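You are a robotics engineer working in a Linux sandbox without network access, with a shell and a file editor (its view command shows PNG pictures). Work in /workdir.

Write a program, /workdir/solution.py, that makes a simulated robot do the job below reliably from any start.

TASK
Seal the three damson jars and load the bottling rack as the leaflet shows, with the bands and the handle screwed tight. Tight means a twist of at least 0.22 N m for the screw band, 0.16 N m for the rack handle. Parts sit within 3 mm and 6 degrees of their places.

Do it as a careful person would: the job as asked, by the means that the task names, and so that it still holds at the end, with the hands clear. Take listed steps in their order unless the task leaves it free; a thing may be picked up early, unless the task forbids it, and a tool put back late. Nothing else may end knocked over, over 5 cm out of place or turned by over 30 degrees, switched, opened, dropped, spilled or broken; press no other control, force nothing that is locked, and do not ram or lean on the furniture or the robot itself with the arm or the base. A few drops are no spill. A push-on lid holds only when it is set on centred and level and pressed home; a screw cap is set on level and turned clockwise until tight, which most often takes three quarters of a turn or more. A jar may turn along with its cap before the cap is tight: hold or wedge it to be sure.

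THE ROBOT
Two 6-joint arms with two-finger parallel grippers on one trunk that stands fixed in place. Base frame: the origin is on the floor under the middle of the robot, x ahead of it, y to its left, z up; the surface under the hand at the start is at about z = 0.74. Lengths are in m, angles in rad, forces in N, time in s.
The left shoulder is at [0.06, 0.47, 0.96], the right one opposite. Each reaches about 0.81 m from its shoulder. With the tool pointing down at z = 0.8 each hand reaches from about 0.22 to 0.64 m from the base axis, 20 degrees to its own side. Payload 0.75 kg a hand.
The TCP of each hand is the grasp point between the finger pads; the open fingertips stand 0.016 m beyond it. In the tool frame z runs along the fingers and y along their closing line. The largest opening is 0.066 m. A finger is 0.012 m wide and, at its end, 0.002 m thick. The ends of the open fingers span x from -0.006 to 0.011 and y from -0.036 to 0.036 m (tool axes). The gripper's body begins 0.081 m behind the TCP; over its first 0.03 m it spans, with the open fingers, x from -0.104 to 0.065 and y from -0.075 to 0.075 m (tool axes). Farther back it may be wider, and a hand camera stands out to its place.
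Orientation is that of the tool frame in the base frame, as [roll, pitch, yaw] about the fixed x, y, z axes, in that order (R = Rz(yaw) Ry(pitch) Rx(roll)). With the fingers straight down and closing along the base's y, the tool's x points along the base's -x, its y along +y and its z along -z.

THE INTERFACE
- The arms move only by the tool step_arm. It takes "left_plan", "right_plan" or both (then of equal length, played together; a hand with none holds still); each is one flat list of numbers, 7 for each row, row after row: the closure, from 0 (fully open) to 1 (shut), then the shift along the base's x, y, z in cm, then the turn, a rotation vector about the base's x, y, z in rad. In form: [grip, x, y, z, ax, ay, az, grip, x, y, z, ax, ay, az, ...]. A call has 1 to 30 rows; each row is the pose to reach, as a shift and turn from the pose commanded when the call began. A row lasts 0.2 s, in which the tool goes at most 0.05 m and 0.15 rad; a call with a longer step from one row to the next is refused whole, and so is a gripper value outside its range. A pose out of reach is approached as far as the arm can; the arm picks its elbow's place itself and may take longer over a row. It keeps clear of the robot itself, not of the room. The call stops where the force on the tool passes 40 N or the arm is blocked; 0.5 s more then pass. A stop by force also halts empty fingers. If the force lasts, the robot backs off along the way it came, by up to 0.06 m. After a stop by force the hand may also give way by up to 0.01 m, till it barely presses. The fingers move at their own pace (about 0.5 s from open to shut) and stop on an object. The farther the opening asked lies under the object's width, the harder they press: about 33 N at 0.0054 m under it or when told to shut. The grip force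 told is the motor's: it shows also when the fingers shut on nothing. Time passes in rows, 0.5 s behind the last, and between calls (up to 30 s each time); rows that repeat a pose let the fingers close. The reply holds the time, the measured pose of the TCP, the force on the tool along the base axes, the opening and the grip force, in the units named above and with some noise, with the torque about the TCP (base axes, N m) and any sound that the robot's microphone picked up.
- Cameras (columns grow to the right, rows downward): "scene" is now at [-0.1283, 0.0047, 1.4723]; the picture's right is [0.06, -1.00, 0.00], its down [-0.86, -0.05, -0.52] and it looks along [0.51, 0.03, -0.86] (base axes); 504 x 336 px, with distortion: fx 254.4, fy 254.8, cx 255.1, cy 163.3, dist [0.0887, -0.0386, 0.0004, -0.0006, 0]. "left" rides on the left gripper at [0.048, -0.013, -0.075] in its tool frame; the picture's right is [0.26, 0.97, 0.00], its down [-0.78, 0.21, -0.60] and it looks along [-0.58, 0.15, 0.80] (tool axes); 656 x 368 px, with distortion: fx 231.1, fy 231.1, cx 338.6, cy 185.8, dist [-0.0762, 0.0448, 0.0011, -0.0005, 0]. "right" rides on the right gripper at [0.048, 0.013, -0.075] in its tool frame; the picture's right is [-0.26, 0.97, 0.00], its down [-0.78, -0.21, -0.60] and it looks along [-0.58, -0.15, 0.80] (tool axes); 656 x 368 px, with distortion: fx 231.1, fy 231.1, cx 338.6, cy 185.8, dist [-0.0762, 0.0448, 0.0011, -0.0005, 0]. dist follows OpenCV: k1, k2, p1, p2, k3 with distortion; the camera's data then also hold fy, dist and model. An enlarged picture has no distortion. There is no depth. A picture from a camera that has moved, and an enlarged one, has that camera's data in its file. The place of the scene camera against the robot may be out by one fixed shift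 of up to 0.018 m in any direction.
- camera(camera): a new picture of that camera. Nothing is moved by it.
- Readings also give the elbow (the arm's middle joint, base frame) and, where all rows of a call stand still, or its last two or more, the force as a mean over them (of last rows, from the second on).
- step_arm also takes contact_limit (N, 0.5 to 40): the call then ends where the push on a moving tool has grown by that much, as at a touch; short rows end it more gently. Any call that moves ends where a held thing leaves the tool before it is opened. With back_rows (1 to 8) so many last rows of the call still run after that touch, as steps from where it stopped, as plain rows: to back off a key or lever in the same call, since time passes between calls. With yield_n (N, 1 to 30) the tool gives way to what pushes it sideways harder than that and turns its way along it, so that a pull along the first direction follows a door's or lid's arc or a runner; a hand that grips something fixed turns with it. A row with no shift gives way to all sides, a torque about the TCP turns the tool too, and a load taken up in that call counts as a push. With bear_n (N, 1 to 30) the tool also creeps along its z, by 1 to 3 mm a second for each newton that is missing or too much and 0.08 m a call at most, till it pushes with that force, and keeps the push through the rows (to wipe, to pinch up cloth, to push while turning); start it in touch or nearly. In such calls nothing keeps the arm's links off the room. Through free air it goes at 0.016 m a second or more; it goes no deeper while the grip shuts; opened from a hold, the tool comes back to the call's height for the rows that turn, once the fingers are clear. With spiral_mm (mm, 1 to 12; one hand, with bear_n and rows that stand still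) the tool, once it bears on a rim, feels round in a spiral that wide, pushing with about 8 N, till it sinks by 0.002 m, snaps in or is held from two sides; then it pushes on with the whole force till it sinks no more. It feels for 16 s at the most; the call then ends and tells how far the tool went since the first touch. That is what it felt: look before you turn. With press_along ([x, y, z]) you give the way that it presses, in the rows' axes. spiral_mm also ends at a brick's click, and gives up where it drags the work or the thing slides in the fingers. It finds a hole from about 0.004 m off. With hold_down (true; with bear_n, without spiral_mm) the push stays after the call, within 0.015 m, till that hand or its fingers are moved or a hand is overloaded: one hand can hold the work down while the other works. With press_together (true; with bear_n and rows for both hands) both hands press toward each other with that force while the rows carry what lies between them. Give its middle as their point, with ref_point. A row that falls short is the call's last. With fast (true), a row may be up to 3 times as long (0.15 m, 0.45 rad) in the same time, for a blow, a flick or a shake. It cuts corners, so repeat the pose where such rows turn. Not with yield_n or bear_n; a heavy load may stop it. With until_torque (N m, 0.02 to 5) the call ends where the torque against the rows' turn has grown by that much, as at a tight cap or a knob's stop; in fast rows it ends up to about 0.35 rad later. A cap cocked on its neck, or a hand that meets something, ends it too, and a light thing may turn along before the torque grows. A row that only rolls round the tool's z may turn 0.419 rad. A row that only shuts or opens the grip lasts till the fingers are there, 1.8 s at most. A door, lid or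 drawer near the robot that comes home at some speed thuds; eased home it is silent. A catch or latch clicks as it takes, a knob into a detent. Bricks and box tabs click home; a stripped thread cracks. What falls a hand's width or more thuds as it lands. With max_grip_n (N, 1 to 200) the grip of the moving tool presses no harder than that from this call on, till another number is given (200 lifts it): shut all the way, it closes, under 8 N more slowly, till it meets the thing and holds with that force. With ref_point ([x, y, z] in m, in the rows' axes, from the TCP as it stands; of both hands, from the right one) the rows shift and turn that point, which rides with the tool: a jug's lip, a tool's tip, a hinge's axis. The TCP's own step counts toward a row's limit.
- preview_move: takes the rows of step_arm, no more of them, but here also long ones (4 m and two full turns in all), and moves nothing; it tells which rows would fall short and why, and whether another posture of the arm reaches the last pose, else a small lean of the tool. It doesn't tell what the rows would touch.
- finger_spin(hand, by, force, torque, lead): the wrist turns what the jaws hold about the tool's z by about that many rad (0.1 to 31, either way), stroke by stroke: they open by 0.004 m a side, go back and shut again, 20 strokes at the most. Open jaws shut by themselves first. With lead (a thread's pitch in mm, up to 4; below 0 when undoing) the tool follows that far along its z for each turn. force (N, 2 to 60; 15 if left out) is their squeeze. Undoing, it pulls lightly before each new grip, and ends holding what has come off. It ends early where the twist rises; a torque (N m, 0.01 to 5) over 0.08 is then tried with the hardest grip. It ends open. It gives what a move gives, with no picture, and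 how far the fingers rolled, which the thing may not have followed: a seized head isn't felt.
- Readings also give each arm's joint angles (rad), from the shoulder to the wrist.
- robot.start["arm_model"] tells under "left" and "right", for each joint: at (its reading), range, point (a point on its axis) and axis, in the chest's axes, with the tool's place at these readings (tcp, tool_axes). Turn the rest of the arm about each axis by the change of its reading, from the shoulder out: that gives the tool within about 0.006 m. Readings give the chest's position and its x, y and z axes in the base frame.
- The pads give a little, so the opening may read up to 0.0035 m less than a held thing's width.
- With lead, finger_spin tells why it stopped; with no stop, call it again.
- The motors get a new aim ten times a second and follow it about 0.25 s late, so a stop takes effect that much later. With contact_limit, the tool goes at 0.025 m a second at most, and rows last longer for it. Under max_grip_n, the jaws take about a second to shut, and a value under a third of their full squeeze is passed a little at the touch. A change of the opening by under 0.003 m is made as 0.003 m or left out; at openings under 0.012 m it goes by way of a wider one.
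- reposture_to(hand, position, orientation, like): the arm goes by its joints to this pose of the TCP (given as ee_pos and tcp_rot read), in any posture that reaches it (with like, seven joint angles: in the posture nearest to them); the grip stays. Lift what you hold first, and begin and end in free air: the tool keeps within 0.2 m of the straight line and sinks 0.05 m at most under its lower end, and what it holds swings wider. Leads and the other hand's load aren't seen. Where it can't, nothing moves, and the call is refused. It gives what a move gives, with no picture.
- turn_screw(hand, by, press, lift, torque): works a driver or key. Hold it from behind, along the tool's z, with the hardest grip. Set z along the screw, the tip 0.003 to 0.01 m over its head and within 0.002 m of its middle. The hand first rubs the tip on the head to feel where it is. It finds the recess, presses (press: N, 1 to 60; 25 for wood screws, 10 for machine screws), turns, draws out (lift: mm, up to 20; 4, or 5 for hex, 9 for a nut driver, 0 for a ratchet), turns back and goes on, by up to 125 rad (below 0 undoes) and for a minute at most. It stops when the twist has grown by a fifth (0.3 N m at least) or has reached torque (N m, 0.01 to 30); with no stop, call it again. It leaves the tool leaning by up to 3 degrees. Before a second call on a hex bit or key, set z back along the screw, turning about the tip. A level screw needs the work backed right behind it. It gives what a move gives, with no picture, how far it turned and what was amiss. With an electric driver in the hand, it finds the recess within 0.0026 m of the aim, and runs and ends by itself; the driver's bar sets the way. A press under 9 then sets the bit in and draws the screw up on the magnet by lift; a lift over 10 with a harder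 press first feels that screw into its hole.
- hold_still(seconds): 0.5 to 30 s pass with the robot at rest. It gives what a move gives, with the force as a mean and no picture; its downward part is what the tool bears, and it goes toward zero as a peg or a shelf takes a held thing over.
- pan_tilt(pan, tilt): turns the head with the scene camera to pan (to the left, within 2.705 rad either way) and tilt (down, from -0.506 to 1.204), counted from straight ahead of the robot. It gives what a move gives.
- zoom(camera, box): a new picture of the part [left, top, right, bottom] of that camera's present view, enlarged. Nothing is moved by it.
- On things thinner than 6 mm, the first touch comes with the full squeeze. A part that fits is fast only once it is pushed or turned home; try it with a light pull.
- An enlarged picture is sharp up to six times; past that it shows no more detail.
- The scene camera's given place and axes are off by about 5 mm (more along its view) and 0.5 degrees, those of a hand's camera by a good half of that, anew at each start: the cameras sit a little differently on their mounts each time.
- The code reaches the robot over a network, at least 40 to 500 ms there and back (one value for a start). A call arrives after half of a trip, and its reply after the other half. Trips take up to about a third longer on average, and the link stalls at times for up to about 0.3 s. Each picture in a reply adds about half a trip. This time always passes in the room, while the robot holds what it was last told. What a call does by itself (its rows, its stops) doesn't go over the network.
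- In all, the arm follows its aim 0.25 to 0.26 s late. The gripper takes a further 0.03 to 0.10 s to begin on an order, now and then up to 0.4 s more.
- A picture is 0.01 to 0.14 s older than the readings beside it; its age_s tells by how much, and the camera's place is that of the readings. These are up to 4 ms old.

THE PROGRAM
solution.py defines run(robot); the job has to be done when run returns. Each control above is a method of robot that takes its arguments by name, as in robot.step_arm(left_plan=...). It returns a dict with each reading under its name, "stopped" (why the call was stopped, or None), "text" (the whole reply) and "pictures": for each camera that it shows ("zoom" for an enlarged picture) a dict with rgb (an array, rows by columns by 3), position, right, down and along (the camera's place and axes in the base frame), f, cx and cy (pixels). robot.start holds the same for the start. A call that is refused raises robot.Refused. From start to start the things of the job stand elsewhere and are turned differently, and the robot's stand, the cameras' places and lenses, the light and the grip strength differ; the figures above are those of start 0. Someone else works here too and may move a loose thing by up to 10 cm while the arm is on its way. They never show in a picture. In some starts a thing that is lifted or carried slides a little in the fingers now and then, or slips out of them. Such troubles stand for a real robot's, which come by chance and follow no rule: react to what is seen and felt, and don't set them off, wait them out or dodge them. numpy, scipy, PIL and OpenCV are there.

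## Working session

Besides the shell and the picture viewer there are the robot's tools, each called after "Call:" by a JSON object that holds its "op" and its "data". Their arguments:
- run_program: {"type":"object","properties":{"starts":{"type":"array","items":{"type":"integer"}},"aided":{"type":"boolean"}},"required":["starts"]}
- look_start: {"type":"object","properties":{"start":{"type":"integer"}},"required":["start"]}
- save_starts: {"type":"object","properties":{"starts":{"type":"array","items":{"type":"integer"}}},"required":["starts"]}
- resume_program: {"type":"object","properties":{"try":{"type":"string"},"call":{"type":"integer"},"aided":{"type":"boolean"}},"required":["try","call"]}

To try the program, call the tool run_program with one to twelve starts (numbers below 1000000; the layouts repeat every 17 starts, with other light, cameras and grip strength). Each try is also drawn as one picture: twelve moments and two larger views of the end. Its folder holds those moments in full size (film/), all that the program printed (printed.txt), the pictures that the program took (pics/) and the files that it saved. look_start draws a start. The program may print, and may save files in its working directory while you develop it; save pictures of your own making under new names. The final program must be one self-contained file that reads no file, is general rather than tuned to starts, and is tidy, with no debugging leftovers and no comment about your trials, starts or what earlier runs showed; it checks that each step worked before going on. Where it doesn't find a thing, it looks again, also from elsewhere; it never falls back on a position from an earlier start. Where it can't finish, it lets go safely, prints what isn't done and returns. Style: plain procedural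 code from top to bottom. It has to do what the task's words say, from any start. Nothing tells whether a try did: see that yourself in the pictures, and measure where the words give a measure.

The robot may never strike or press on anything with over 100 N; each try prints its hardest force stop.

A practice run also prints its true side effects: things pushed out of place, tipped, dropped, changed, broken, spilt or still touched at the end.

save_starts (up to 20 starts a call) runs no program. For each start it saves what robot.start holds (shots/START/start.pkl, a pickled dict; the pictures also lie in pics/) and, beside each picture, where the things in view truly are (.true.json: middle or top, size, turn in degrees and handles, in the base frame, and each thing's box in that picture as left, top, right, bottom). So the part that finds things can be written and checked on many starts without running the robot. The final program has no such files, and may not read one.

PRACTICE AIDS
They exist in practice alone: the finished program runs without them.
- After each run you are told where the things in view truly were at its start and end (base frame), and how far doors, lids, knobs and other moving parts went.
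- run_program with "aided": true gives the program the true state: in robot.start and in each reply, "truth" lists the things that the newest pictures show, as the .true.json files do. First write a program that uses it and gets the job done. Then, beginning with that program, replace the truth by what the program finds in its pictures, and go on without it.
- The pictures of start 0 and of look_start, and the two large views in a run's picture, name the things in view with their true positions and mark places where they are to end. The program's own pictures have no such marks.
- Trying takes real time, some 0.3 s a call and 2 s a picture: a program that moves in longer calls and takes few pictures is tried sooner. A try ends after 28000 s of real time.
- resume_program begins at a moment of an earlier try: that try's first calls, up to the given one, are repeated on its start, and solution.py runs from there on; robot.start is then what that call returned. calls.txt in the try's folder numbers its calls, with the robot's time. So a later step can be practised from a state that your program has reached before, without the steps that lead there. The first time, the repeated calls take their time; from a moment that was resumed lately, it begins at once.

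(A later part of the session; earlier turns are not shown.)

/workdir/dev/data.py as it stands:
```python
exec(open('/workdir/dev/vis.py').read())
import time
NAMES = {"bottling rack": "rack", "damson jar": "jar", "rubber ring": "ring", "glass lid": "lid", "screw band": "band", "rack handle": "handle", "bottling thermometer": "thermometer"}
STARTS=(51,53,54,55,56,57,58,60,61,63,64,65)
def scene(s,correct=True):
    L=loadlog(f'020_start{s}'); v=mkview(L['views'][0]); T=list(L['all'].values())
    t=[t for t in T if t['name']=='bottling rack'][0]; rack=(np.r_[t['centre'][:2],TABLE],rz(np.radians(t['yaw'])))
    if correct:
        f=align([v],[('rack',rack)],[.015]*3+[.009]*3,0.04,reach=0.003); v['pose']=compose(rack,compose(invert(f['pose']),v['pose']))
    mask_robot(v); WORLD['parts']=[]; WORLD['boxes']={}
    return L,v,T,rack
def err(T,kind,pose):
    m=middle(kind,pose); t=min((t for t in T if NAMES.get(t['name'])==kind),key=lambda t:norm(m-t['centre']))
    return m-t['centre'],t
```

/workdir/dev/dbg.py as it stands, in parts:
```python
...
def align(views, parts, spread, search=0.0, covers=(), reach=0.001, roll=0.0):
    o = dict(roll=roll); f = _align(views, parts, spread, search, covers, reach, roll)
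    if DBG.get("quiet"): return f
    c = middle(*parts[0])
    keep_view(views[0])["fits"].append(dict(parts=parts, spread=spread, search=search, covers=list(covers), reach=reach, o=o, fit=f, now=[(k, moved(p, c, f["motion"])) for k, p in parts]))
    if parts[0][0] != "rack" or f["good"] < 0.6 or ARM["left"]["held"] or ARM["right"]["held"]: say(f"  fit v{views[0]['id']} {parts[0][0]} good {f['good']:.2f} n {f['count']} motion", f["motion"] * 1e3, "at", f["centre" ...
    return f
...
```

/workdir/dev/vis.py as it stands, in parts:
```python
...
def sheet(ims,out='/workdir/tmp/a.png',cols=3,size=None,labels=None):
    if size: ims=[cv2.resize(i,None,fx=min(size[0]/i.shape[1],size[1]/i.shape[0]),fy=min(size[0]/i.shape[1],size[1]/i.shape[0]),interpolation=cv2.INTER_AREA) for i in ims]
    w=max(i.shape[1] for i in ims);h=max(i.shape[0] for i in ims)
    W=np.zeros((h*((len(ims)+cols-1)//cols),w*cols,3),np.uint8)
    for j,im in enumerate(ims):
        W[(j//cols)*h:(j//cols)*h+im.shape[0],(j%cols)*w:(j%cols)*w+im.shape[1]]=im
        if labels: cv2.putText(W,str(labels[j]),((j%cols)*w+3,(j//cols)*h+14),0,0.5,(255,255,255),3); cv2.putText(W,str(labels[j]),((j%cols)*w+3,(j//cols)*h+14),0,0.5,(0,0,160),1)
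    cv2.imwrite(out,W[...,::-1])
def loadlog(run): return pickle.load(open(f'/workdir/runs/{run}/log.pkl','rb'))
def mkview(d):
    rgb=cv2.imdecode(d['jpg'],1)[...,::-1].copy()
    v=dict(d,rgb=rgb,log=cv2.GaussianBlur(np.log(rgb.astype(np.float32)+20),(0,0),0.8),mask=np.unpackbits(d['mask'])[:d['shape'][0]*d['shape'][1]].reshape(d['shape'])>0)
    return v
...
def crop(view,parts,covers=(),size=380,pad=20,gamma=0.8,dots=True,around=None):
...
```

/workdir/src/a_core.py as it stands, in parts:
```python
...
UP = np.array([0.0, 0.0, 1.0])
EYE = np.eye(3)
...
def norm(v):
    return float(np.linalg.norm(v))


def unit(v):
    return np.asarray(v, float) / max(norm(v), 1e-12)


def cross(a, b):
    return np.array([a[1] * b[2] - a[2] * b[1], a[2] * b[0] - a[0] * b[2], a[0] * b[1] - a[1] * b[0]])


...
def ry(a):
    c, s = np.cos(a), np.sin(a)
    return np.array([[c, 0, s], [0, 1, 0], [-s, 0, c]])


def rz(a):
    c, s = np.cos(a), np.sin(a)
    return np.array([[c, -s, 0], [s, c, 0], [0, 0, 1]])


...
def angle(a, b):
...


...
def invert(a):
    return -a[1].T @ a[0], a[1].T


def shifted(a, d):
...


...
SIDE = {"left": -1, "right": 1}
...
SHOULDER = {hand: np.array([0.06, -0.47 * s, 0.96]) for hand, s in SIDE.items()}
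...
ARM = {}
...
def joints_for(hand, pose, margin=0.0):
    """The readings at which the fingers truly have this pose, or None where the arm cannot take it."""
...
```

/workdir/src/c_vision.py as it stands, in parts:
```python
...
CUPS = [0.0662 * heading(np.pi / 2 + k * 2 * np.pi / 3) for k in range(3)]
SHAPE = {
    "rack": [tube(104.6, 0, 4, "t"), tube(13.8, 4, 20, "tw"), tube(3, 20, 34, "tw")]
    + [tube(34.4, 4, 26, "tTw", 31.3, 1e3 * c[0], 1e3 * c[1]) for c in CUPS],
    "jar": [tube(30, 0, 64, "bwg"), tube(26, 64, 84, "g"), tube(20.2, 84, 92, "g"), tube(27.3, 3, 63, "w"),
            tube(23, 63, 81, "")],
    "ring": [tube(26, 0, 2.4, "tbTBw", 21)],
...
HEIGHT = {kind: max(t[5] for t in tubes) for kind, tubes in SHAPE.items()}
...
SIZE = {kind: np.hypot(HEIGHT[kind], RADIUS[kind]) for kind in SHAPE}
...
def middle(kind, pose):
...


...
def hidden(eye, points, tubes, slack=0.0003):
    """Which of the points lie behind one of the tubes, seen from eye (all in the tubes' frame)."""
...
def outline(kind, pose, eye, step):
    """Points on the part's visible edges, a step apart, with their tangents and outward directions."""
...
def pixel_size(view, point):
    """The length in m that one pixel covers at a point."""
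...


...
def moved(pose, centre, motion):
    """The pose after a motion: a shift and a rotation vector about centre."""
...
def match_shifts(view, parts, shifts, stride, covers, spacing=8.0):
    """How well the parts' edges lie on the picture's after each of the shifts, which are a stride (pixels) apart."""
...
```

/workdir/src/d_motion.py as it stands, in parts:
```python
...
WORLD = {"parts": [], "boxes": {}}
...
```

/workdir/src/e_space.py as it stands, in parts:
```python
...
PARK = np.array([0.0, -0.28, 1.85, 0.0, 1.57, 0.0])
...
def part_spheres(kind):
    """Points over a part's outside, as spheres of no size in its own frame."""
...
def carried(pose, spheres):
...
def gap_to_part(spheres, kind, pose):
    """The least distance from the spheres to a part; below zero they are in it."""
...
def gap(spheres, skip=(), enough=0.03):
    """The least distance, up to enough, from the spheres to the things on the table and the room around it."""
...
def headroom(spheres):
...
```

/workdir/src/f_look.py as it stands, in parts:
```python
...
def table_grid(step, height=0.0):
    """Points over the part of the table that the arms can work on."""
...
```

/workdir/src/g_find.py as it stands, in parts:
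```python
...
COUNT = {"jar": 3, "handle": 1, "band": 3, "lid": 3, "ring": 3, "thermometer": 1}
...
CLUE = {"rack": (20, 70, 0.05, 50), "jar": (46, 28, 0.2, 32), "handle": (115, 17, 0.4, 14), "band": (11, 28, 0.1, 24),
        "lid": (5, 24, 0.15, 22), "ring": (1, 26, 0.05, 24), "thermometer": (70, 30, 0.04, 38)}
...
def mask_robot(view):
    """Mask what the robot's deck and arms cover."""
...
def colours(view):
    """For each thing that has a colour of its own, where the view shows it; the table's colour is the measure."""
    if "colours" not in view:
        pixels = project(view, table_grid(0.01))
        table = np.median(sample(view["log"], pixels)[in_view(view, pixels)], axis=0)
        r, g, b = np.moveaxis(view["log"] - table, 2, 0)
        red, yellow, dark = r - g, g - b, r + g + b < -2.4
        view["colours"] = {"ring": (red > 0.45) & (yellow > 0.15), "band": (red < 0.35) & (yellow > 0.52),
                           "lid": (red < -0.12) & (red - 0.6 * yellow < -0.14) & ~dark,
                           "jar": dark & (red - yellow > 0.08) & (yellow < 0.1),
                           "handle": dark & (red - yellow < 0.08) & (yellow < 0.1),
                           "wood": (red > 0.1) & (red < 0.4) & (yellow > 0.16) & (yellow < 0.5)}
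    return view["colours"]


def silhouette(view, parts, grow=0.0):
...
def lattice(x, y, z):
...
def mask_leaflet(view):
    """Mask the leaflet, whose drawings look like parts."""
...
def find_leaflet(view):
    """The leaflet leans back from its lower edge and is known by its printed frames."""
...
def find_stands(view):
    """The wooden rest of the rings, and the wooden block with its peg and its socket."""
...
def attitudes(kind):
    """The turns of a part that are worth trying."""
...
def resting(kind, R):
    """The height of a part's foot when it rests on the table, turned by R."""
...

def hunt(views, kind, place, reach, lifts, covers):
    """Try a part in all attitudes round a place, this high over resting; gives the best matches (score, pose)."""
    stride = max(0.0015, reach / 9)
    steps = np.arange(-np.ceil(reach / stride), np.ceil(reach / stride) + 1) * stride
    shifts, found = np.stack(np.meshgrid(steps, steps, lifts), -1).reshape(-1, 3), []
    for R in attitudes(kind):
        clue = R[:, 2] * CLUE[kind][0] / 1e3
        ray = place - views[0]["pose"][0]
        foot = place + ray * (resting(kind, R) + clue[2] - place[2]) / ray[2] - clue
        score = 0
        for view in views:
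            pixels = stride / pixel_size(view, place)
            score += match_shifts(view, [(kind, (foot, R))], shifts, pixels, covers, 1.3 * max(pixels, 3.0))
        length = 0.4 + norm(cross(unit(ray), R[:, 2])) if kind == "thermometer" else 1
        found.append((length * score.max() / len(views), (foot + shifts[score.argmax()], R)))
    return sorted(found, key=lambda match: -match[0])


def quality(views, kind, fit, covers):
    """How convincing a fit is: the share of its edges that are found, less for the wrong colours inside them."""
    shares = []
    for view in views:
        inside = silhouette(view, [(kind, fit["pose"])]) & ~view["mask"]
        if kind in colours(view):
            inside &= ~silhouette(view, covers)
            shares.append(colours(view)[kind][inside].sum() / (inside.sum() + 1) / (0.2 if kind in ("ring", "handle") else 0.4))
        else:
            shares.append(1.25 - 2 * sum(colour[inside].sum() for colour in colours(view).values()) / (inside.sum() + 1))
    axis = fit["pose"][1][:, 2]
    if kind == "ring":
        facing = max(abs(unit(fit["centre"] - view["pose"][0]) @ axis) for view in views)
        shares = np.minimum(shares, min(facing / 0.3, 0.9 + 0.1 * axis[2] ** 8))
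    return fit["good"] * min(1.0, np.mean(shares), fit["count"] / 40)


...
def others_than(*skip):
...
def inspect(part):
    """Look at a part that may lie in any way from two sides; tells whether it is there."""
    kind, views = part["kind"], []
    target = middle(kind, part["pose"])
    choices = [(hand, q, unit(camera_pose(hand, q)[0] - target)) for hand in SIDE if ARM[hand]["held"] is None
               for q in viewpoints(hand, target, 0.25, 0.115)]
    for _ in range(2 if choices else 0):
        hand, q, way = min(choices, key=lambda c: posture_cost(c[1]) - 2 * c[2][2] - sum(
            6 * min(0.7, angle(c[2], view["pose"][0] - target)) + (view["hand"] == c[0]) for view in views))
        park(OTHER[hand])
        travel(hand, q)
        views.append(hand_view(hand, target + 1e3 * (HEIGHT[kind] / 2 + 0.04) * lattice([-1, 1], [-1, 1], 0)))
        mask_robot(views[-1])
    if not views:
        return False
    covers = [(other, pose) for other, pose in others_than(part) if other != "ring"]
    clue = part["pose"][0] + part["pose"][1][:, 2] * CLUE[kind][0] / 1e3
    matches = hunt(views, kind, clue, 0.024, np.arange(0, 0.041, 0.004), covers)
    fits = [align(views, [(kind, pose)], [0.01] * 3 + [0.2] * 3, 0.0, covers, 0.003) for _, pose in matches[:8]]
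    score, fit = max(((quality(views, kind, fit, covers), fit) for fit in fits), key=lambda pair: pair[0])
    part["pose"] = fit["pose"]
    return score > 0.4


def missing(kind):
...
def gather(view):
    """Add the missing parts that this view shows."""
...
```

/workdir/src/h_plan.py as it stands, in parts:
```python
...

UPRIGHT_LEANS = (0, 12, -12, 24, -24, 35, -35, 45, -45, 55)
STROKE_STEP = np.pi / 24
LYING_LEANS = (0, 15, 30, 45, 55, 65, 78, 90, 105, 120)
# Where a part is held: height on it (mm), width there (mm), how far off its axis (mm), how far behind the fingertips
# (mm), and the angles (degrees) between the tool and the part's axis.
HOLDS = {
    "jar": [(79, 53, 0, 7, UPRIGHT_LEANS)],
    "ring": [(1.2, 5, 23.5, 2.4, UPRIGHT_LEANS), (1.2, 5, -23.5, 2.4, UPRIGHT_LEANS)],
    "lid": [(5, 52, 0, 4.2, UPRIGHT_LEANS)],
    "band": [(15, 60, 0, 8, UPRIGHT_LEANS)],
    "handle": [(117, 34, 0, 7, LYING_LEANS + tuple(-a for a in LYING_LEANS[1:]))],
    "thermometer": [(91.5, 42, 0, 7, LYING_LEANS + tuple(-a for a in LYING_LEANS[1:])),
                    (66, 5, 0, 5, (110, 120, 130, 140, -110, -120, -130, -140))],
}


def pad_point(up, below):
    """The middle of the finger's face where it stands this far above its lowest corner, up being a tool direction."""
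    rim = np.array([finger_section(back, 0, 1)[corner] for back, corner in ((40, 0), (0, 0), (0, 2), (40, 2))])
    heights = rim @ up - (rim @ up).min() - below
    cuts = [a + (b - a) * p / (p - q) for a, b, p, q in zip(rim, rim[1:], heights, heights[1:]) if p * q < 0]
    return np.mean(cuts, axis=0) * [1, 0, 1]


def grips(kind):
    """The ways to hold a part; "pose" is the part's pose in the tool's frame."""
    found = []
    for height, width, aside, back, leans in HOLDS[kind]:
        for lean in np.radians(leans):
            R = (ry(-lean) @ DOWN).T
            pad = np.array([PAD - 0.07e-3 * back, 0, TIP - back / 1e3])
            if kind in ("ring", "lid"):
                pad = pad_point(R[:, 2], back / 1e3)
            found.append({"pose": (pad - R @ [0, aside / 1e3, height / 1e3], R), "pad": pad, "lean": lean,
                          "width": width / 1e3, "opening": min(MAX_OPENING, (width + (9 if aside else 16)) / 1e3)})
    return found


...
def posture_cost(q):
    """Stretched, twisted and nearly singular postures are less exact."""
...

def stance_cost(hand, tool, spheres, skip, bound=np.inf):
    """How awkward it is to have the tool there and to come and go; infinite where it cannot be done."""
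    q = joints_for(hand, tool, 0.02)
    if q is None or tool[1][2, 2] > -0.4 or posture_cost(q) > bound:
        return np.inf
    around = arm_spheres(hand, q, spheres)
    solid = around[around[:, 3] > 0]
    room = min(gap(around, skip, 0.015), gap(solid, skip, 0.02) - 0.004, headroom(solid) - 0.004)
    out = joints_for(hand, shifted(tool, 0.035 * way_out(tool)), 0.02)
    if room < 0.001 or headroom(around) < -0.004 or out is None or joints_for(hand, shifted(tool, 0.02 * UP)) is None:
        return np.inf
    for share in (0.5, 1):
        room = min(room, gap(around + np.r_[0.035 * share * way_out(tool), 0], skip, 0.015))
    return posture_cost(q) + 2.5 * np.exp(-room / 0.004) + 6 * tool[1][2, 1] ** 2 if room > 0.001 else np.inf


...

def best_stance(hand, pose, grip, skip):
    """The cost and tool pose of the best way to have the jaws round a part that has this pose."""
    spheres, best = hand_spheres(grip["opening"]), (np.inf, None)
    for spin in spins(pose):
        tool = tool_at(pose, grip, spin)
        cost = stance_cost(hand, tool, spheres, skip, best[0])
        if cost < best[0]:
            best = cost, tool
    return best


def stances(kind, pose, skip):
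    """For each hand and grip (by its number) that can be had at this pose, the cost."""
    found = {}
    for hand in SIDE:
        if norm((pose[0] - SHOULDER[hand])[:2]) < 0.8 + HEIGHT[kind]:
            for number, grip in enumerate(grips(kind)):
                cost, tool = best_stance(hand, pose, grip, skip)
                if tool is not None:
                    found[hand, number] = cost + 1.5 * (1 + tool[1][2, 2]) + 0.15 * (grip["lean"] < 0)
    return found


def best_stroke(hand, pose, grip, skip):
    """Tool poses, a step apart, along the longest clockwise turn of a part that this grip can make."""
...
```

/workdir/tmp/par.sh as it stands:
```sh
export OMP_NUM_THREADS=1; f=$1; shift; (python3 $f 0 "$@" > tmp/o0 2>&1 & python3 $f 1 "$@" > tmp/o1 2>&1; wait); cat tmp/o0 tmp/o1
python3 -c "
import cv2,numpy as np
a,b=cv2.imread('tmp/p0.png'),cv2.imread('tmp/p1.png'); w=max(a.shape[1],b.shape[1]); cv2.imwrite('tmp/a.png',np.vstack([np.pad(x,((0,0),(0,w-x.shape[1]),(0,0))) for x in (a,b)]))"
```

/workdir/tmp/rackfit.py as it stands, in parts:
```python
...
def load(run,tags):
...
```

Call:
{"op": "run_program", "data": {"starts": [84], "aided": true}}

```text
start 84: the program ran to its end; ended at 179 s after 100 calls; force stops 0; side effects: none; picture: runs/022_start84/film.png
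truly, at the start (base frame, m): bottling rack middle [0.35, 0.09, 0.757], turned -90.0 degrees; damson jar middle [0.525, 0.278, 0.786], turned 63.0 degrees; rubber ring middle [0.392, -0.124, 0.759], turned -89.0 degrees; glass lid middle [0.28, -0.108, 0.745], turned -147.0 degrees; damson jar middle [0.367, 0.288, 0.786], turned 24.0 degrees; rubber ring middle [0.393, -0.209, 0.759], turned -89.0 degrees; glass lid middle [0.606, -0.27, 0.745], turned 53.0 degrees; damson jar middle [0.22, 0.385, 0.786], turned -65.0 degrees; rubber ring middle [0.395, -0.294, 0.759], turned -89.0 degrees; glass lid middle [0.299, -0.235, 0.745], turned 115.0 degrees; bottling thermometer middle [0.24, -0.112, 0.752], turned 43.0 degrees; screw band middle [0.309, 0.459, 0.751], turned 170.0 degrees; screw band middle [0.552, 0.396, 0.751], turned 1.0 degrees; screw band middle [0.51, 0.565, 0.751], turned 45.0 degrees; rack handle middle [0.57, 0.087, 0.764], turned 2.0 degrees; ring rest middle [0.393, -0.209, 0.749], turned -89.0 degrees
truly, at the end (base frame, m): bottling rack middle [0.35, 0.09, 0.757], turned -90.0 degrees; damson jar middle [0.525, 0.278, 0.786], turned 63.0 degrees; rubber ring middle [0.392, -0.124, 0.759], turned -89.0 degrees; glass lid middle [0.28, -0.108, 0.745], turned -147.0 degrees; damson jar middle [0.367, 0.288, 0.786], turned 24.0 degrees; rubber ring middle [0.393, -0.209, 0.759], turned -89.0 degrees; glass lid middle [0.606, -0.27, 0.745], turned 53.0 degrees; damson jar middle [0.22, 0.385, 0.786], turned -65.0 degrees; rubber ring middle [0.395, -0.294, 0.759], turned -89.0 degrees; glass lid middle [0.299, -0.235, 0.745], turned 115.0 degrees; bottling thermometer middle [0.24, -0.112, 0.752], turned 43.0 degrees; screw band middle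 [0.309, 0.459, 0.751], turned 170.0 degrees; screw band middle [0.552, 0.396, 0.751], turned 1.0 degrees; screw band middle [0.51, 0.565, 0.751], turned 45.0 degrees; rack handle middle [0.57, 0.087, 0.764], turned 2.0 degrees; ring rest middle [0.393, -0.209, 0.749], turned -89.0 degrees
[21]   cand v0 rack 0.91@[349, 84, 757] 0.52@[283, 84, 757]
[36]   solve [0.7 0.4 0.7 0.4 0.5 0.2 0.3] [349.7  91.1 740. ]
[54]   solve [0.7 0.4 0.7 0.4 0.5 0.2 0.3 0.5 0.6 0.6 0.7 0.6 0.4 0.3] [350.2  89.7 740. ]
[72] bearings [ 0.2 -0.3  0. ] head [ 2.3  6.  -2.4] [-2.7 -0.4  2. ]
[88]   cand v16 jar 0.69@[221, 386, 786] 0.61@[369, 289, 786] 0.41@[521, 276, 786] 0.31@[497, 264, 786]
[88]   cand v16 handle 0.84@[571, 86, 764]
[92]   inspect v17 handle True [0.44, 0.54, 0.35, 0.33, 0.22, 0.34, 0.32, 0.46] handle [571, 86, 759] tilt 92 err [1.0, -0.8, -4.9] t97
[92]   cand v16 band 0.57@[510, 567, 751] 0.53@[552, 398, 751] 0.49@[309, 460, 751]
[92]   cand v16 lid 0.90@[606, -270, 745] 0.89@[299, -236, 745] 0.84@[280, -109, 745] 0.00@[335, -121, 745]
[92]   cand v16 ring 1.00@[397, -296, 757] 0.99@[395, -211, 757] 0.95@[392, -125, 759]
[92]   cand v16 thermometer 0.83@[242, -114, 749] 0.42@[287, -256, 771]
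[98]   inspect v19 thermometer True [0.72, 0.54, 0.43, 0.3, 0.5, 0.4, 0.29, 0.32] thermometer [241, -112, 754] tilt 78 err [0.3, 0.3, 2.4] t78
[98] snap survey
[100] rack [350, 90, 757] tilt 0 err [0.0, 0.0, 0.0] t0
[100] jar [221, 386, 786] tilt 0 err [0.4, 1.8, -0.1] t0
[100] jar [369, 289, 786] tilt 0 err [1.4, 0.9, -0.1] t0
[100] jar [521, 276, 786] tilt 0 err [-4.2, -2.1, 0.0] t0
[100] handle [571, 86, 759] tilt 92 err [1.0, -0.8, -4.9] t97
[100] band [510, 567, 751] tilt 0 err [0.1, 2.7, 0.3] t0
[100] band [552, 398, 751] tilt 0 err [-0.3, 2.4, 0.3] t0
[100] band [309, 460, 751] tilt 0 err [-0.1, 1.3, 0.2] t0
[100] lid [606, -270, 745] tilt 0 err [-0.6, -0.0, -0.4] t0
[100] lid [299, -236, 745] tilt 0 err [-0.1, -0.4, -0.3] t0
[100] lid [280, -109, 745] tilt 0 err [-0.5, -0.4, -0.5] t0
[100] ring [395, -295, 759] tilt 0 err [0.2, -1.0, 0.2] t0
[100] ring [394, -210, 759] tilt 0 err [0.6, -0.9, 0.2] t0
[100] ring [392, -125, 759] tilt 0 err [-0.1, -0.6, 0.2] t0
[100] thermometer [241, -112, 754] tilt 78 err [0.3, 0.3, 2.4] t78
[100] snap end
[100] real time 166 cpu 40 pictures 21
```

```bash
cd /workdir && cat tmp/fits.py; python3 tmp/fits.py 022_start84 handle,thermometer,jar 17 100 420
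```

```text
# fits.py RUN [kinds|-] [from view] [to view] [size] : sheet of logged fits
exec(open('/workdir/dev/vis.py').read())
a=sys.argv[1:]+[None]*5; L=loadlog(findrun(a[0])); ims=[];lab=[]; size=int(a[4] or 320)
for i,d in enumerate(L['views']):
    if not int(a[2] or 0)<=i<=int(a[3] or 9999): continue
    for f in d['fits']:
        if a[1] in(None,'-') or f['parts'][0][0] in a[1].split(','):
            ims.append(crop(mkview(d),f['now'],f['covers'],size)); lab.append(f"v{i} {f['parts'][0][0]} {f['fit']['good']:.2f}")
sheet(ims[:36],cols=min(len(ims),max(1,1600//size)),labels=lab)
```

View /workdir/tmp/a.png

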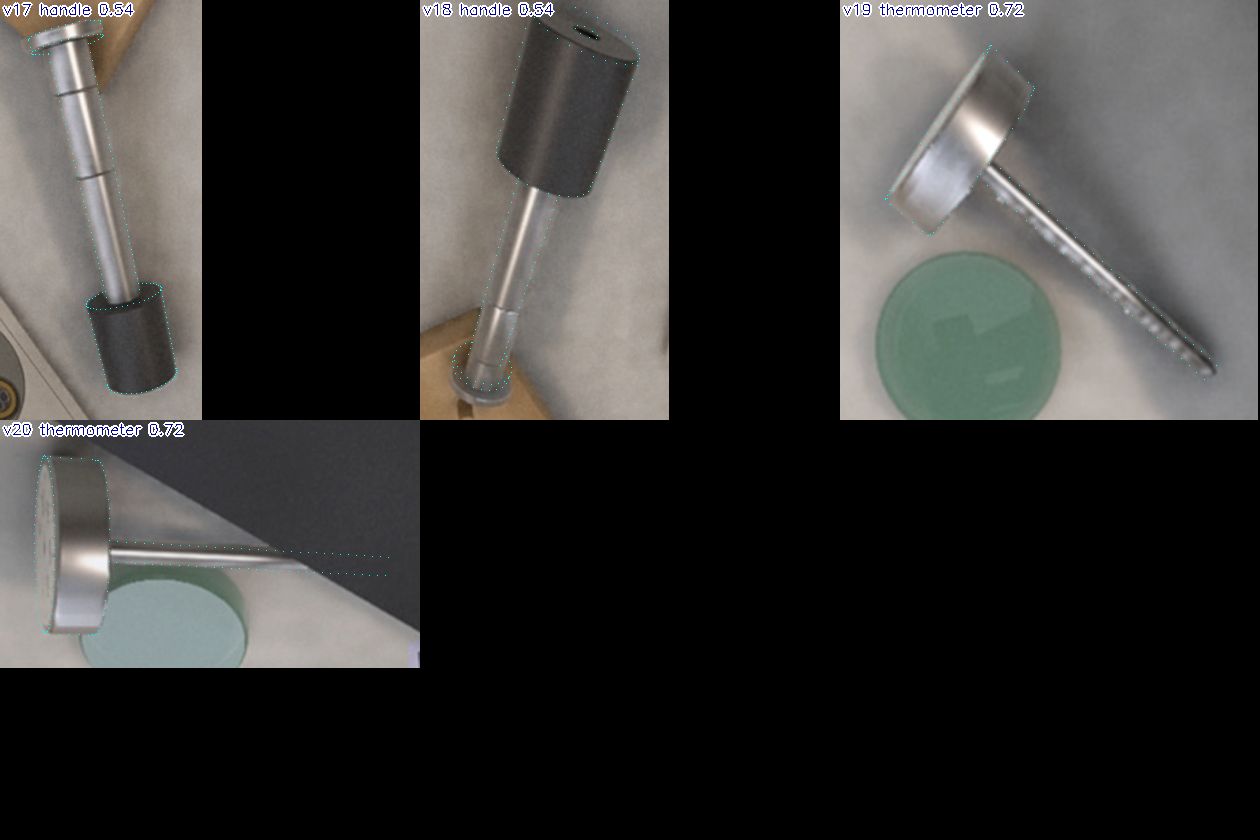

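```bash
cd /workdir && python3 - <<'E'
s=open('src/g_find.py').read()
a=s.index("def hunt"); b=s.index("def quality")
s=s[:a]+'''def best_shift(views, kind, pose, shifts, stride, covers):
    """The best match (score, pose) of a part after one of the shifts, which are a stride (m) apart."""
    score = 0
    for view in views:
        pixels = max(1.0, stride / pixel_size(view, middle(kind, pose)))
        score += match_shifts(view, [(kind, pose)], shifts, float(f"{pixels:.1g}"), covers, 1.3 * max(pixels, 3.0))
    return score.max() / len(views), shifted(pose, shifts[score.argmax()])


def hunt(views, kind, place, reach, lifts, covers):
    """Try a part in all attitudes round a place, this high (mm) over resting; gives the matches, the best first."""
    steps, found = np.linspace(-1e3 * reach, 1e3 * reach, 19), []
    shifts, ray = lattice(steps, steps, lifts), unit(place - views[0]["pose"][0])
    for R in attitudes(kind):
        clue = R[:, 2] * CLUE[kind][0] / 1e3
        foot = place + ray * (resting(kind, R) + clue[2] - place[2]) / ray[2] - clue
        score, pose = best_shift(views, kind, (foot, R), shifts, reach / 9, covers)
        found.append((score * (0.4 + norm(cross(ray, R[:, 2])) if kind == "thermometer" else 1), pose))
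    return sorted(found, key=lambda match: -match[0])


def polish(views, kind, pose, reach, sway, covers):
    """Fit a part that may be off by reach (m) and may lean by sway (rad) in any direction."""
    while reach > 0.0012:
        steps, leans = np.linspace(-1e3 * reach, 1e3 * reach, 9), np.linspace(-1e3 * sway, 1e3 * sway, 5)
        poses = [moved(pose, middle(kind, pose), np.r_[0, 0, 0, pose[1] @ lean]) for lean in lattice(leans, leans, 0)]
        pose = max((best_shift(views, kind, pose, lattice(steps, steps, steps), reach / 4, covers) for pose in poses),
                   key=lambda match: match[0])[1]
        reach, sway = 0.5 * reach, 0.5 * sway
    return align(views, [(kind, pose)], [0.003] * 3 + [0.05] * 3, 0.0, covers)


'''+s[b:]
s=s.replace('''    matches = hunt(views, kind, clue, 0.024, np.arange(0, 0.041, 0.004), covers)
    fits = [align(views, [(kind, pose)], [0.01] * 3 + [0.2] * 3, 0.0, covers, 0.003) for _, pose in matches[:8]]
''','''    poses = [part["pose"]] + [pose for _, pose in hunt(views, kind, clue, 0.027, np.arange(0, 41, 4), covers)[:4]]
    fits = [polish(views, kind, pose, 0.007, 0.3 if kind == "ring" else 0.12, covers) for pose in poses]
''')
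open('src/g_find.py','w').write(s)
s=open('dev/vis.py').read()
s=s.replace("    return v\n","    return v\ndef useworld(L): WORLD.update(L['world']); ARM.update(L['arm'])\n",1)
open('dev/vis.py','w').write(s)
E
cat > tmp/d7.py <<'E'
exec(open('/workdir/dev/data.py').read())
L=loadlog('022_start84'); useworld(L); ims=[];lab=[]
for kind,i in(('handle',17),('thermometer',19)):
    V=[mkview(d) for d in L['views'][i:i+2]]; [mask_robot(v) for v in V]; pose=V[0]['fits'][0]['now'][0][1]; covers=V[0]['fits'][0]['covers']; t0=time.time()
    M=hunt(V,kind,pose[0]+pose[1][:,2]*CLUE[kind][0]/1e3,.027,np.arange(0,41,4),covers); t1=time.time()
    F=[polish(V,kind,p,.007,.12,covers) for _,p in M[:4]]
    print(t1-t0,time.time()-t1,[(round(quality(V,kind,f,covers),2),(f['centre']*1e3).round(1).tolist(),round(np.degrees(angle(f['pose'][1][:,2],UP)),1)) for f in F])
    f=max(F,key=lambda f:f['good']); ims+=[crop(v,[(kind,f['pose'])],covers,520) for v in V]
sheet(ims,cols=4)
E
python3 tmp/d7.py | sed 's/np.float64//g'
```

```text
2.896005630493164 1.9209837913513184 [(0.57, [569.8, 86.6, 764.5], (96.6)), (0.59, [570.0, 86.6, 764.5], (96.7)), (0.44, [568.5, 84.0, 764.2], (89.0)), (0.59, [569.9, 86.6, 764.5], (96.6))]
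2.8185672760009766 1.4575355052947998 [(0.73, [240.6, -112.0, 754.3], (78.4)), (0.73, [240.6, -112.0, 754.3], (78.5)), (0.74, [240.6, -112.0, 754.3], (78.5)), (0.45, [244.3, -121.8, 751.5], (83.4))]
```

View /workdir/tmp/a.png

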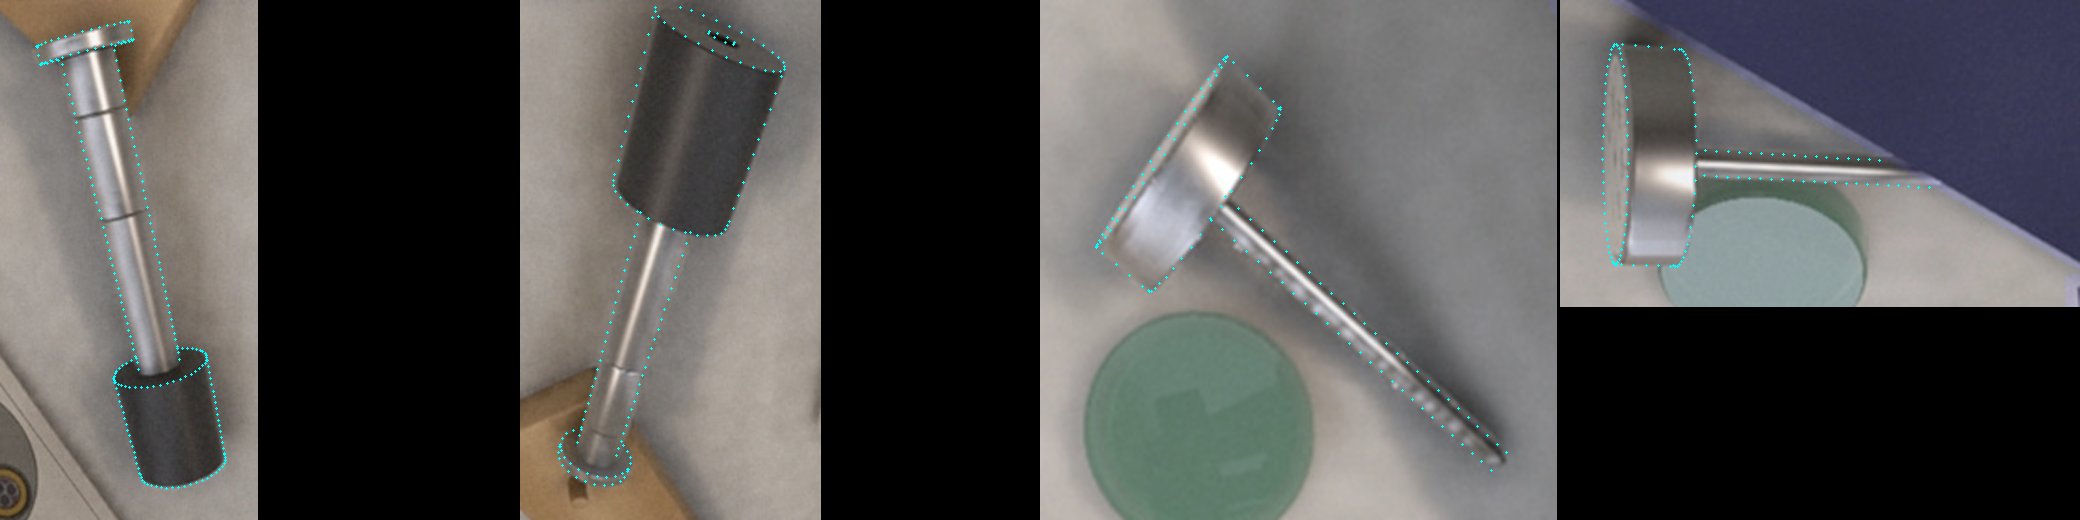

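```bash
cd /workdir && cp -r src bak/02 && python3 - <<'E'
s=open('src/h_plan.py').read()
a=s.index("UPRIGHT_LEANS ="); b=s.index("def pad_point")
s=s[:a]+'''STROKE_STEP = np.pi / 24
REGRIP_COST = 5.0
UPRIGHT = (0, 12, -12, 24, -24, 35, -35, 45, -45, 55)
LYING = (0, 15, -15, 30, -30, 45, -45, 55, -55, 65, -65, 78, -78, 90, -90, 110, -110)
# Where a part is held: height on it (mm), width there (mm), how far off its axis (mm), how far behind the fingertips
# (mm), a cost, and the angles (degrees) between the tool and the part's axis.
HOLDS = {
    "jar": [(79, 53, 0, 7, 0, UPRIGHT)],
    "ring": [(1.2, 5, 23.5, 2.4, 0, UPRIGHT), (1.2, 5, -23.5, 2.4, 0, UPRIGHT)],
    "lid": [(5, 52, 0, 4.2, 0, UPRIGHT)],
    "band": [(15, 60, 0, 8, 0, UPRIGHT)],
    "handle": [(117, 34, 0, 7, 0, LYING), (72, 15, 0, 6, 1, (70, -70, 90, -90, 110, -110))],
    "thermometer": [(91.5, 42, 0, 7, 0, LYING), (66, 4.5, 0, 5, 1, (70, -70, 90, -90, 110, -110, 128, -128, 136, -136)),
                    (45, 4.5, 0, 6, 1, (150, -150, 165, -165))],
}
# What a part sits on, how high over that part's foot, and how deep it goes over or into it.
BASE = {"jar": "rack", "ring": "jar", "lid": "jar", "band": "jar", "handle": "rack", "thermometer": "handle"}
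SEAT = {"jar": 0.004, "ring": 0.084, "lid": 0.0868, "band": 0.0806, "handle": 0.024, "thermometer": 0.05}
DEPTH = {"jar": 0.022, "ring": 0.008, "lid": 0.0055, "band": 0.017, "handle": 0.01, "thermometer": 0.085}


'''+s[b:]
s=s.replace("for height, width, aside, back, leans in HOLDS[kind]:","for height, width, aside, back, cost, leans in HOLDS[kind]:")
s=s.replace('''"pad": pad, "lean": lean,
''','''"pad": pad, "lean": lean,
                          "cost": cost + 0.15 * (lean < 0),
''')
s=s.replace('''def stance_cost(hand, tool, spheres, skip, bound=np.inf):''','''def stance_cost(hand, tool, spheres, skip, bound=np.inf, rise=0.02):''')
s=s.replace('''    q = joints_for(hand, tool, 0.02)
    if q is None or tool[1][2, 2] > -0.4 or posture_cost(q) > bound:
        return np.inf
''','''    q = joints_for(hand, tool, 0.02) if tool[1][2, 2] < -0.4 else None
    if q is None or posture_cost(q) > bound:
        return np.inf
''')
s=s.replace('''    if room < 0.001 or headroom(around) < -0.004 or out is None or joints_for(hand, shifted(tool, 0.02 * UP)) is None:
        return np.inf
''','''    up = joints_for(hand, shifted(tool, rise * UP), 0.02)
    if room < 0.001 or headroom(around) < -0.004 or out is None or up is None or np.abs(up - q).max() > 1:
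        return np.inf
''')
s=s.replace('''    return posture_cost(q) + 2.5 * np.exp(-room / 0.004) + 6 * tool[1][2, 1] ** 2 if room > 0.001 else np.inf''','''    cost = max(posture_cost(q), posture_cost(up)) + 2.5 * np.exp(-room / 0.004) + 6 * tool[1][2, 1] ** 2
    return cost if room > 0.001 else np.inf''')
s=s.replace("def best_stance(hand, pose, grip, skip):","def best_stance(hand, pose, grip, skip, rise=0.02):").replace("spheres, skip, best[0])","spheres, skip, best[0], rise)")
s=s.replace("def stances(kind, pose, skip):","def stances(kind, pose, skip, rise=0.02):").replace("best_stance(hand, pose, grip, skip)\n","best_stance(hand, pose, grip, skip, rise)\n").replace("+ 0.15 * (grip[\"lean\"] < 0)\n    return found\n\n\ndef best_stroke","+ grip[\"cost\"]\n    return found\n\n\ndef best_stroke")
s+='''

# ---------------------------------------------------------------- choosing the next move

def loose(*kinds):
    return [part for part in WORLD["parts"] if not part.get("done") and (part["kind"] in kinds or not kinds)]


def stack(place):
    """The parts that are in a cup (0, 1, 2) or on the stud (3)."""
    return [part for part in WORLD["parts"] if part.get("place") == place]


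def open_places(kind):
    """The places that are ready for a part of this kind."""
    before = {"jar": 0, "ring": 1, "lid": 2, "band": 3, "handle": 0, "thermometer": 1}[kind]
    places = (3,) if kind in ("handle", "thermometer") else (0, 1, 2)
    return [place for place in places if sum(bool(part.get("done")) for part in stack(place)) == before]


def base_of(kind, place):
    return WORLD["rack"] if BASE[kind] == "rack" else next(part for part in stack(place) if part["kind"] == BASE[kind])


def seat_of(kind, place):
    p, R = base_of(kind, place)["pose"]
    return p + R @ (SEAT[kind] * UP + (CUPS[place] if kind == "jar" else 0)), EYE


def lying_on(part):
    """The loose parts that lie over this one."""
    def covered(a, b):
        eye = a["pose"][0] + 50 * UP
        p, R = b["pose"]
        return hidden(R.T @ (eye - p), (outline(a["kind"], a["pose"], eye, 0.002)[0] - p) @ R, SHAPE[b["kind"]]).sum()

    return [other for other in loose() if other is not part and covered(part, other) > covered(other, part)]


def resting_poses(part):
    """Poses in which a part can be put down on the bare table: some for each arm and some for both."""
    kind, table = part["kind"], WORLD["table"]
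    spots = [p for p in table_grid(0.02).reshape(-1, 3) if cv2.pointPolygonTest(table, p[:2].tolist(), True) > 0.02]
    room = np.array([gap(np.r_[p + 0.008 * UP, 0][None], [part], 0.1) for p in spots])
    far = np.array([[norm((p - SHOULDER[hand])[:2]) for hand in SIDE] for p in spots])
    chosen, poses = [], []
    for awkward in 2 * [np.abs(far[:, 0] - 0.43), np.abs(far[:, 1] - 0.43), far.max(1), 2 * far.max(1)]:
        fresh = np.array([all(norm(p - other) > 0.07 for other in chosen) for p in spots])
        chosen.append(spots[np.argmax(np.minimum(room, SIZE[kind] + 0.04) - 0.2 * awkward + fresh + (room > 0.04))])
    tilts = {"handle": (88.3,), "thermometer": (78, 90, 180)}.get(kind, (0,))
    for spot, tilt in itertools.product(chosen, np.radians(tilts)):
        for a in np.arange(8 if np.sin(tilt) > 0.5 else 1) * np.pi / 4:
            R = rz(a) @ ry(tilt)
            pose = np.r_[(spot - 0.7 * HEIGHT[kind] * R[:, 2])[:2], resting(kind, R)], R
            spheres = carried(pose, part_spheres(kind))
            if gap(spheres, [part]) > 0.012 and cv2.pointPolygonTest(table, pose[0][:2].tolist(), True) > 0:
                poses.append(pose)
    return poses


def detour(part, starts, goals):
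    """The cheapest way to a grip among goals by putting the part down once or twice.

    Gives its cost, and the first move: hand and grip number, and the pose to put it down in.
    """
    stops = [(pose, stances(part["kind"], pose, [part])) for pose in resting_poses(part)]
    held, best = {key: (cost, key, None) for key, cost in starts.items()}, (np.inf, None, None)
    for _ in range(2):
        before, held = held, {}
        for pose, here in stops:
            shared = [key for key in here if key in before]
            if shared:
                key = min(shared, key=lambda key: before[key][0] + here[key])
                cost, first, stop = before[key]
                cramped = 60 * (0.03 - gap(carried(pose, part_spheres(part["kind"])), [part]))
                for then in here:
                    total = cost + here[key] + here[then] + cramped + REGRIP_COST
                    if total < held.get(then, (np.inf,))[0]:
                        held[then] = total, first, stop or pose
        for key in set(held) & set(goals):
            if held[key][0] + goals[key] < best[0]:
                best = (held[key][0] + goals[key],) + held[key][1:]
    return best


def seat_stances(kind, place, part):
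    return stances(kind, seat_of(kind, place), [part] + stack(place), DEPTH[kind] + 0.015)


def clearing_move(part, depth=0):
    """The move (part, hand and grip, pose) that puts a part, or first what is in its way, aside."""
    starts = stances(part["kind"], part["pose"], [part])
    if (lying_on(part) or not starts) and depth < 3:
        return unblocking_move(part, depth + 1)
    _, key, pose = detour(part, starts, {(hand, n): 0.5 * grip["cost"] + 2 * abs(abs(grip["lean"]) - 0.8) for hand in SIDE
                                         for n, grip in enumerate(grips(part["kind"]))})
    if key is None:
        raise RuntimeError(f"the {part['kind']} cannot be put aside")
    return part, key, pose


def unblocking_move(part, depth=0):
    """The move that takes away what lies on a part or keeps the fingers from it."""
    near = sorted(loose(), key=lambda other: gap_to_part(carried(part["pose"], part_spheres(part["kind"])),
                                                         other["kind"], other["pose"]))
    near = [other for other in near if other is not part][:3]
    freeing = [other for other in near if stances(part["kind"], part["pose"], [part, other])]
    return clearing_move((lying_on(part) or freeing or near)[0], depth)


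def next_move(kind):
    """What to do next for a part of this kind: the part, the hand and grip, and a place's number or a pose to go to."""
    parts, places = loose(kind), open_places(kind)
    for other in loose():
        if other["kind"] != kind and gap_to_part(carried(other["pose"], part_spheres(other["kind"])) - [0, 0, 0.004, 0],
                                                 "rack", WORLD["rack"]["pose"]) < 0:
            return clearing_move(other)
    if not parts:
        raise RuntimeError(f"no {kind} is found")
    starts = [{} if lying_on(part) else stances(kind, part["pose"], [part]) for part in parts]
    goals = [seat_stances(kind, place, parts[0]) for place in places]
    direct = {(i, j): min([(start[key] + goal[key], key) for key in start if key in goal] + [(3 * REGRIP_COST, ())])
              for i, start in enumerate(starts) for j, goal in enumerate(goals)}
    pairings = [list(zip(some, order_)) for some in itertools.permutations(range(len(parts)), min(len(parts), len(places)))
                for order_ in itertools.permutations(range(len(places)), len(some))]
    pairs = min(pairings, key=lambda pairs: sum(direct[pair][0] for pair in pairs))
    i, j = max(pairs, key=lambda pair: (bool(starts[pair[0]]), min(goals[pair[1]].values(), default=0)))
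    if not starts[i]:
        return unblocking_move(parts[i])
    cost, key = direct[i, j]
    if cost > 2 * REGRIP_COST:
        longer, first, pose = detour(parts[i], starts[i], goals[j])
        if longer < cost or not key:
            if first is None:
                raise RuntimeError(f"no way is found to bring the {kind} to its place")
            return parts[i], first, pose
    return parts[i], key, places[j]
'''
open('src/h_plan.py','w').write(s)
E
cat > tmp/w1.py <<'E'
# offline worlds from the scene mosaics -> tmp/worlds{0,1}.pkl
exec(open('/workdir/dev/data.py').read())
W={}
for s in STARTS[int(sys.argv[1])::2]:
    L=loadlog(f'020_start{s}'); ARM.update(L['arm'])
    for h in SIDE: ARM[h].update(q=PARK.copy(),errors=np.zeros(24),fingers=invert(ARM[h]['mount']))
    L,v,T,rack=scene(s); WORLD['rack']=dict(kind='rack',pose=rack,done=True); WORLD['parts']=[WORLD['rack']]; find_leaflet(v); mask_leaflet(v); find_stands(v)
    def inspect(part):
        k=part['kind']; e,t=err(T,k,part['pose'])
        if norm(e)>.03: return False
        a=part['pose'][1][:,2]; tilt=np.radians(t['tilt']); tilt=min(tilt,np.pi-tilt) if k=='ring' else tilt; R=rz(np.arctan2(a[1],a[0]))@ry(tilt)
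        P=part_spheres(k)[:,:3]@R.T; part['pose']=(np.array(t['centre'])-(P.min(0)+P.max(0))/2,R); return True
    gather(v); feet = [middle(*part) for part in others_than()] + [box[0][0] for spans in WORLD["boxes"].values() for box in spans]
    WORLD["table"] = cv2.convexHull(np.float32(np.array(feet)[:, :2])).reshape(-1, 2)
    print(s,{k:missing(k) for k in COUNT if missing(k)}); W[s%17]=pickle.dumps((ARM,WORLD))
pickle.dump(W,open(f'tmp/worlds{sys.argv[1]}.pkl','wb'))
E
cat > tmp/w2.py <<'E'
# plan all moves offline
exec(open('/workdir/dev/data.py').read())
W=pickle.load(open(f'tmp/worlds{sys.argv[1]}.pkl','rb'))
for l,b in W.items():
    if len(sys.argv)>2 and str(l) not in sys.argv[2].split(','): continue
    a,w=pickle.loads(b); ARM.update(a); WORLD.clear(); WORLD.update(w); out=f"L{l}:"; t0=time.time()
    try:
        for kind in ("jar","ring","lid","band","handle","thermometer"):
            for n in range(9):
                if not open_places(kind): break
                part,(hand,g),goal=next_move(kind); k=part['kind']; G=grips(k)[g]; out+=f" {k[:2]}{hand[0].upper()}{np.degrees(G['lean']):.0f}"+('s' if G['cost']>=1 else '')
                if isinstance(goal,int):
                    part.update(pose=seat_of(k,goal),place=goal,done=True); out+=f">{goal}"
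                else: part['pose']=goal; out+=f">({goal[0][0]:.2f},{goal[0][1]:.2f},t{np.degrees(angle(goal[1][:,2],UP)):.0f})"
    except RuntimeError as e: out+=' FAIL '+str(e)
    print(out,f"{time.time()-t0:.0f}s",flush=True)
E
sh tmp/par.sh tmp/w1.py | tr '\n' ' '; timeout 550 sh tmp/par.sh tmp/w2.py; cat tmp/o0 tmp/o1 | wc -l
```

```text
51 {} 54 {} 56 {} 58 {} 61 {} 64 {} 53 {} 55 {} 57 {} 60 {} 63 {} 65 {} L0: jaL12>0 jaR12>2 jaL0>1 riR24>0 riR0>2 riR12>1 liR0>2 liR24>1 thR78>(0.32,-0.12,t78) liR24>0 baL24>0 baL12>2 baL0>1 haR45>3 thR55>3 30s
L3: thL136s>(0.46,0.37,t90) jaL24>0 jaL12>2 jaL0>1 riR0>(0.39,-0.04,t0) riL24>0 riR24>2 riR45>1 liL35>0 liR24>2 liR45>1 baL24>0 baL12>2 baL0>1 haR45>3 thL55>3 27s
L5: jaL24>2 jaL0>1 jaL0>0 riR24>2 riR12>1 riR45>0 liL12>2 liR12>1 liL12>0 baL0>2 baL0>1 baL0>0 haR45>3 thR70s>(0.35,-0.31,t78) thR45>3 31s
L7: jaL12>1 jaL0>2 jaL0>0 riR35>1 riL24>2 riR24>0 liR35>1 liL24>2 liR24>0 baL12>1 baL0>2 baL0>0 thR65>(0.40,-0.29,t78) thR78>(0.40,-0.29,t78) thR78>(0.40,-0.29,t78) thR78>(0.40,-0.29,t78) thR78>(0.40,-0.29,t78) thR78>(0.40,-0.29,t78) thR78>(0.40,-0.29,t78) thR78>(0.40,-0.29,t78) thR78>(0.40,-0.29,t78) 129s
L10: jaL12>0 jaL0>2 jaL0>1 riR35>0 riR12>2 riL12>1 liR35>0 liR12>2 liL12>1 baL12>0 baL0>2 baL0>1 haR45>3 thL55>3 18s
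L13: jaL24>0 jaL0>1 jaL12>2 riR0>0 riR24>1 riR0>2 liR24>0 liR35>1 liR0>2 baL45>0 baL0>1 baL35>2 haR-110>(0.42,-0.20,t88) haR-55>3 thR45>3 20s
L2: jaL45>1 jaL0>2 jaL0>0 riR12>1 riR45>2 riR24>0 liR12>1 liR45>2 liR24>0 baL24>1 baL0>2 baL0>0 haR110s>(0.41,-0.21,t88) haR45>3 thR136s>(0.44,-0.25,t90) thR45>3 29s
L4: jaL0>1 jaL0>2 jaL0>0 riR12>2 riL12>0 haL65>(0.51,0.15,t88) riR35>1 liR12>2 liL12>1 liR35>0 baL0>2 baL0>1 baL0>0 haL55>3 thL90>(0.47,0.41,t78) thL45>3 40s
L6: jaL24>0 jaL12>2 jaL0>1 riR0>2 riR24>1 thR78>(0.53,0.01,t78) riR24>0 liR24>0 liR0>2 liR24>1 baL12>0 baL12>2 baL0>1 haR45>3 thR-45>3 33s
L9: jaL24>0 jaL12>2 jaL0>1 riR24>0 riR0>2 riR24>1 liR35>0 liR0>2 liR24>1 baL24>0 baL12>2 baL0>1 haR90s>(0.42,-0.31,t88) haR45>3 thR128s>(0.40,-0.29,t90) thR45>3 28s
L12: jaL24>0 jaL0>1 jaR12>2 riR0>1 riR0>2 haR90>(0.60,-0.16,t88) thR-65>(0.34,0.17,t78) riR0>0 liR12>0 liR0>1 liR-12>2 baL24>0 baL0>1 baR12>2 haR-45>3 thL-65>3 43s
L14: jaL24>0 jaL12>2 jaL0>1 riR35>0 riR12>2 riR24>1 liR12>2 liR35>1 haR-110>(0.35,-0.11,t88) liR35>0 baL24>2 baL0>1 thR128s>(0.32,-0.25,t90) haR90>(0.35,-0.21,t88) haR90>(0.35,-0.21,t88) haR90>(0.35,-0.21,t88) haR90>(0.35,-0.21,t88) haR90>(0.35,-0.21,t88) haR90>(0.35,-0.21,t88) haR65>3 thR55>3 55s
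12
```

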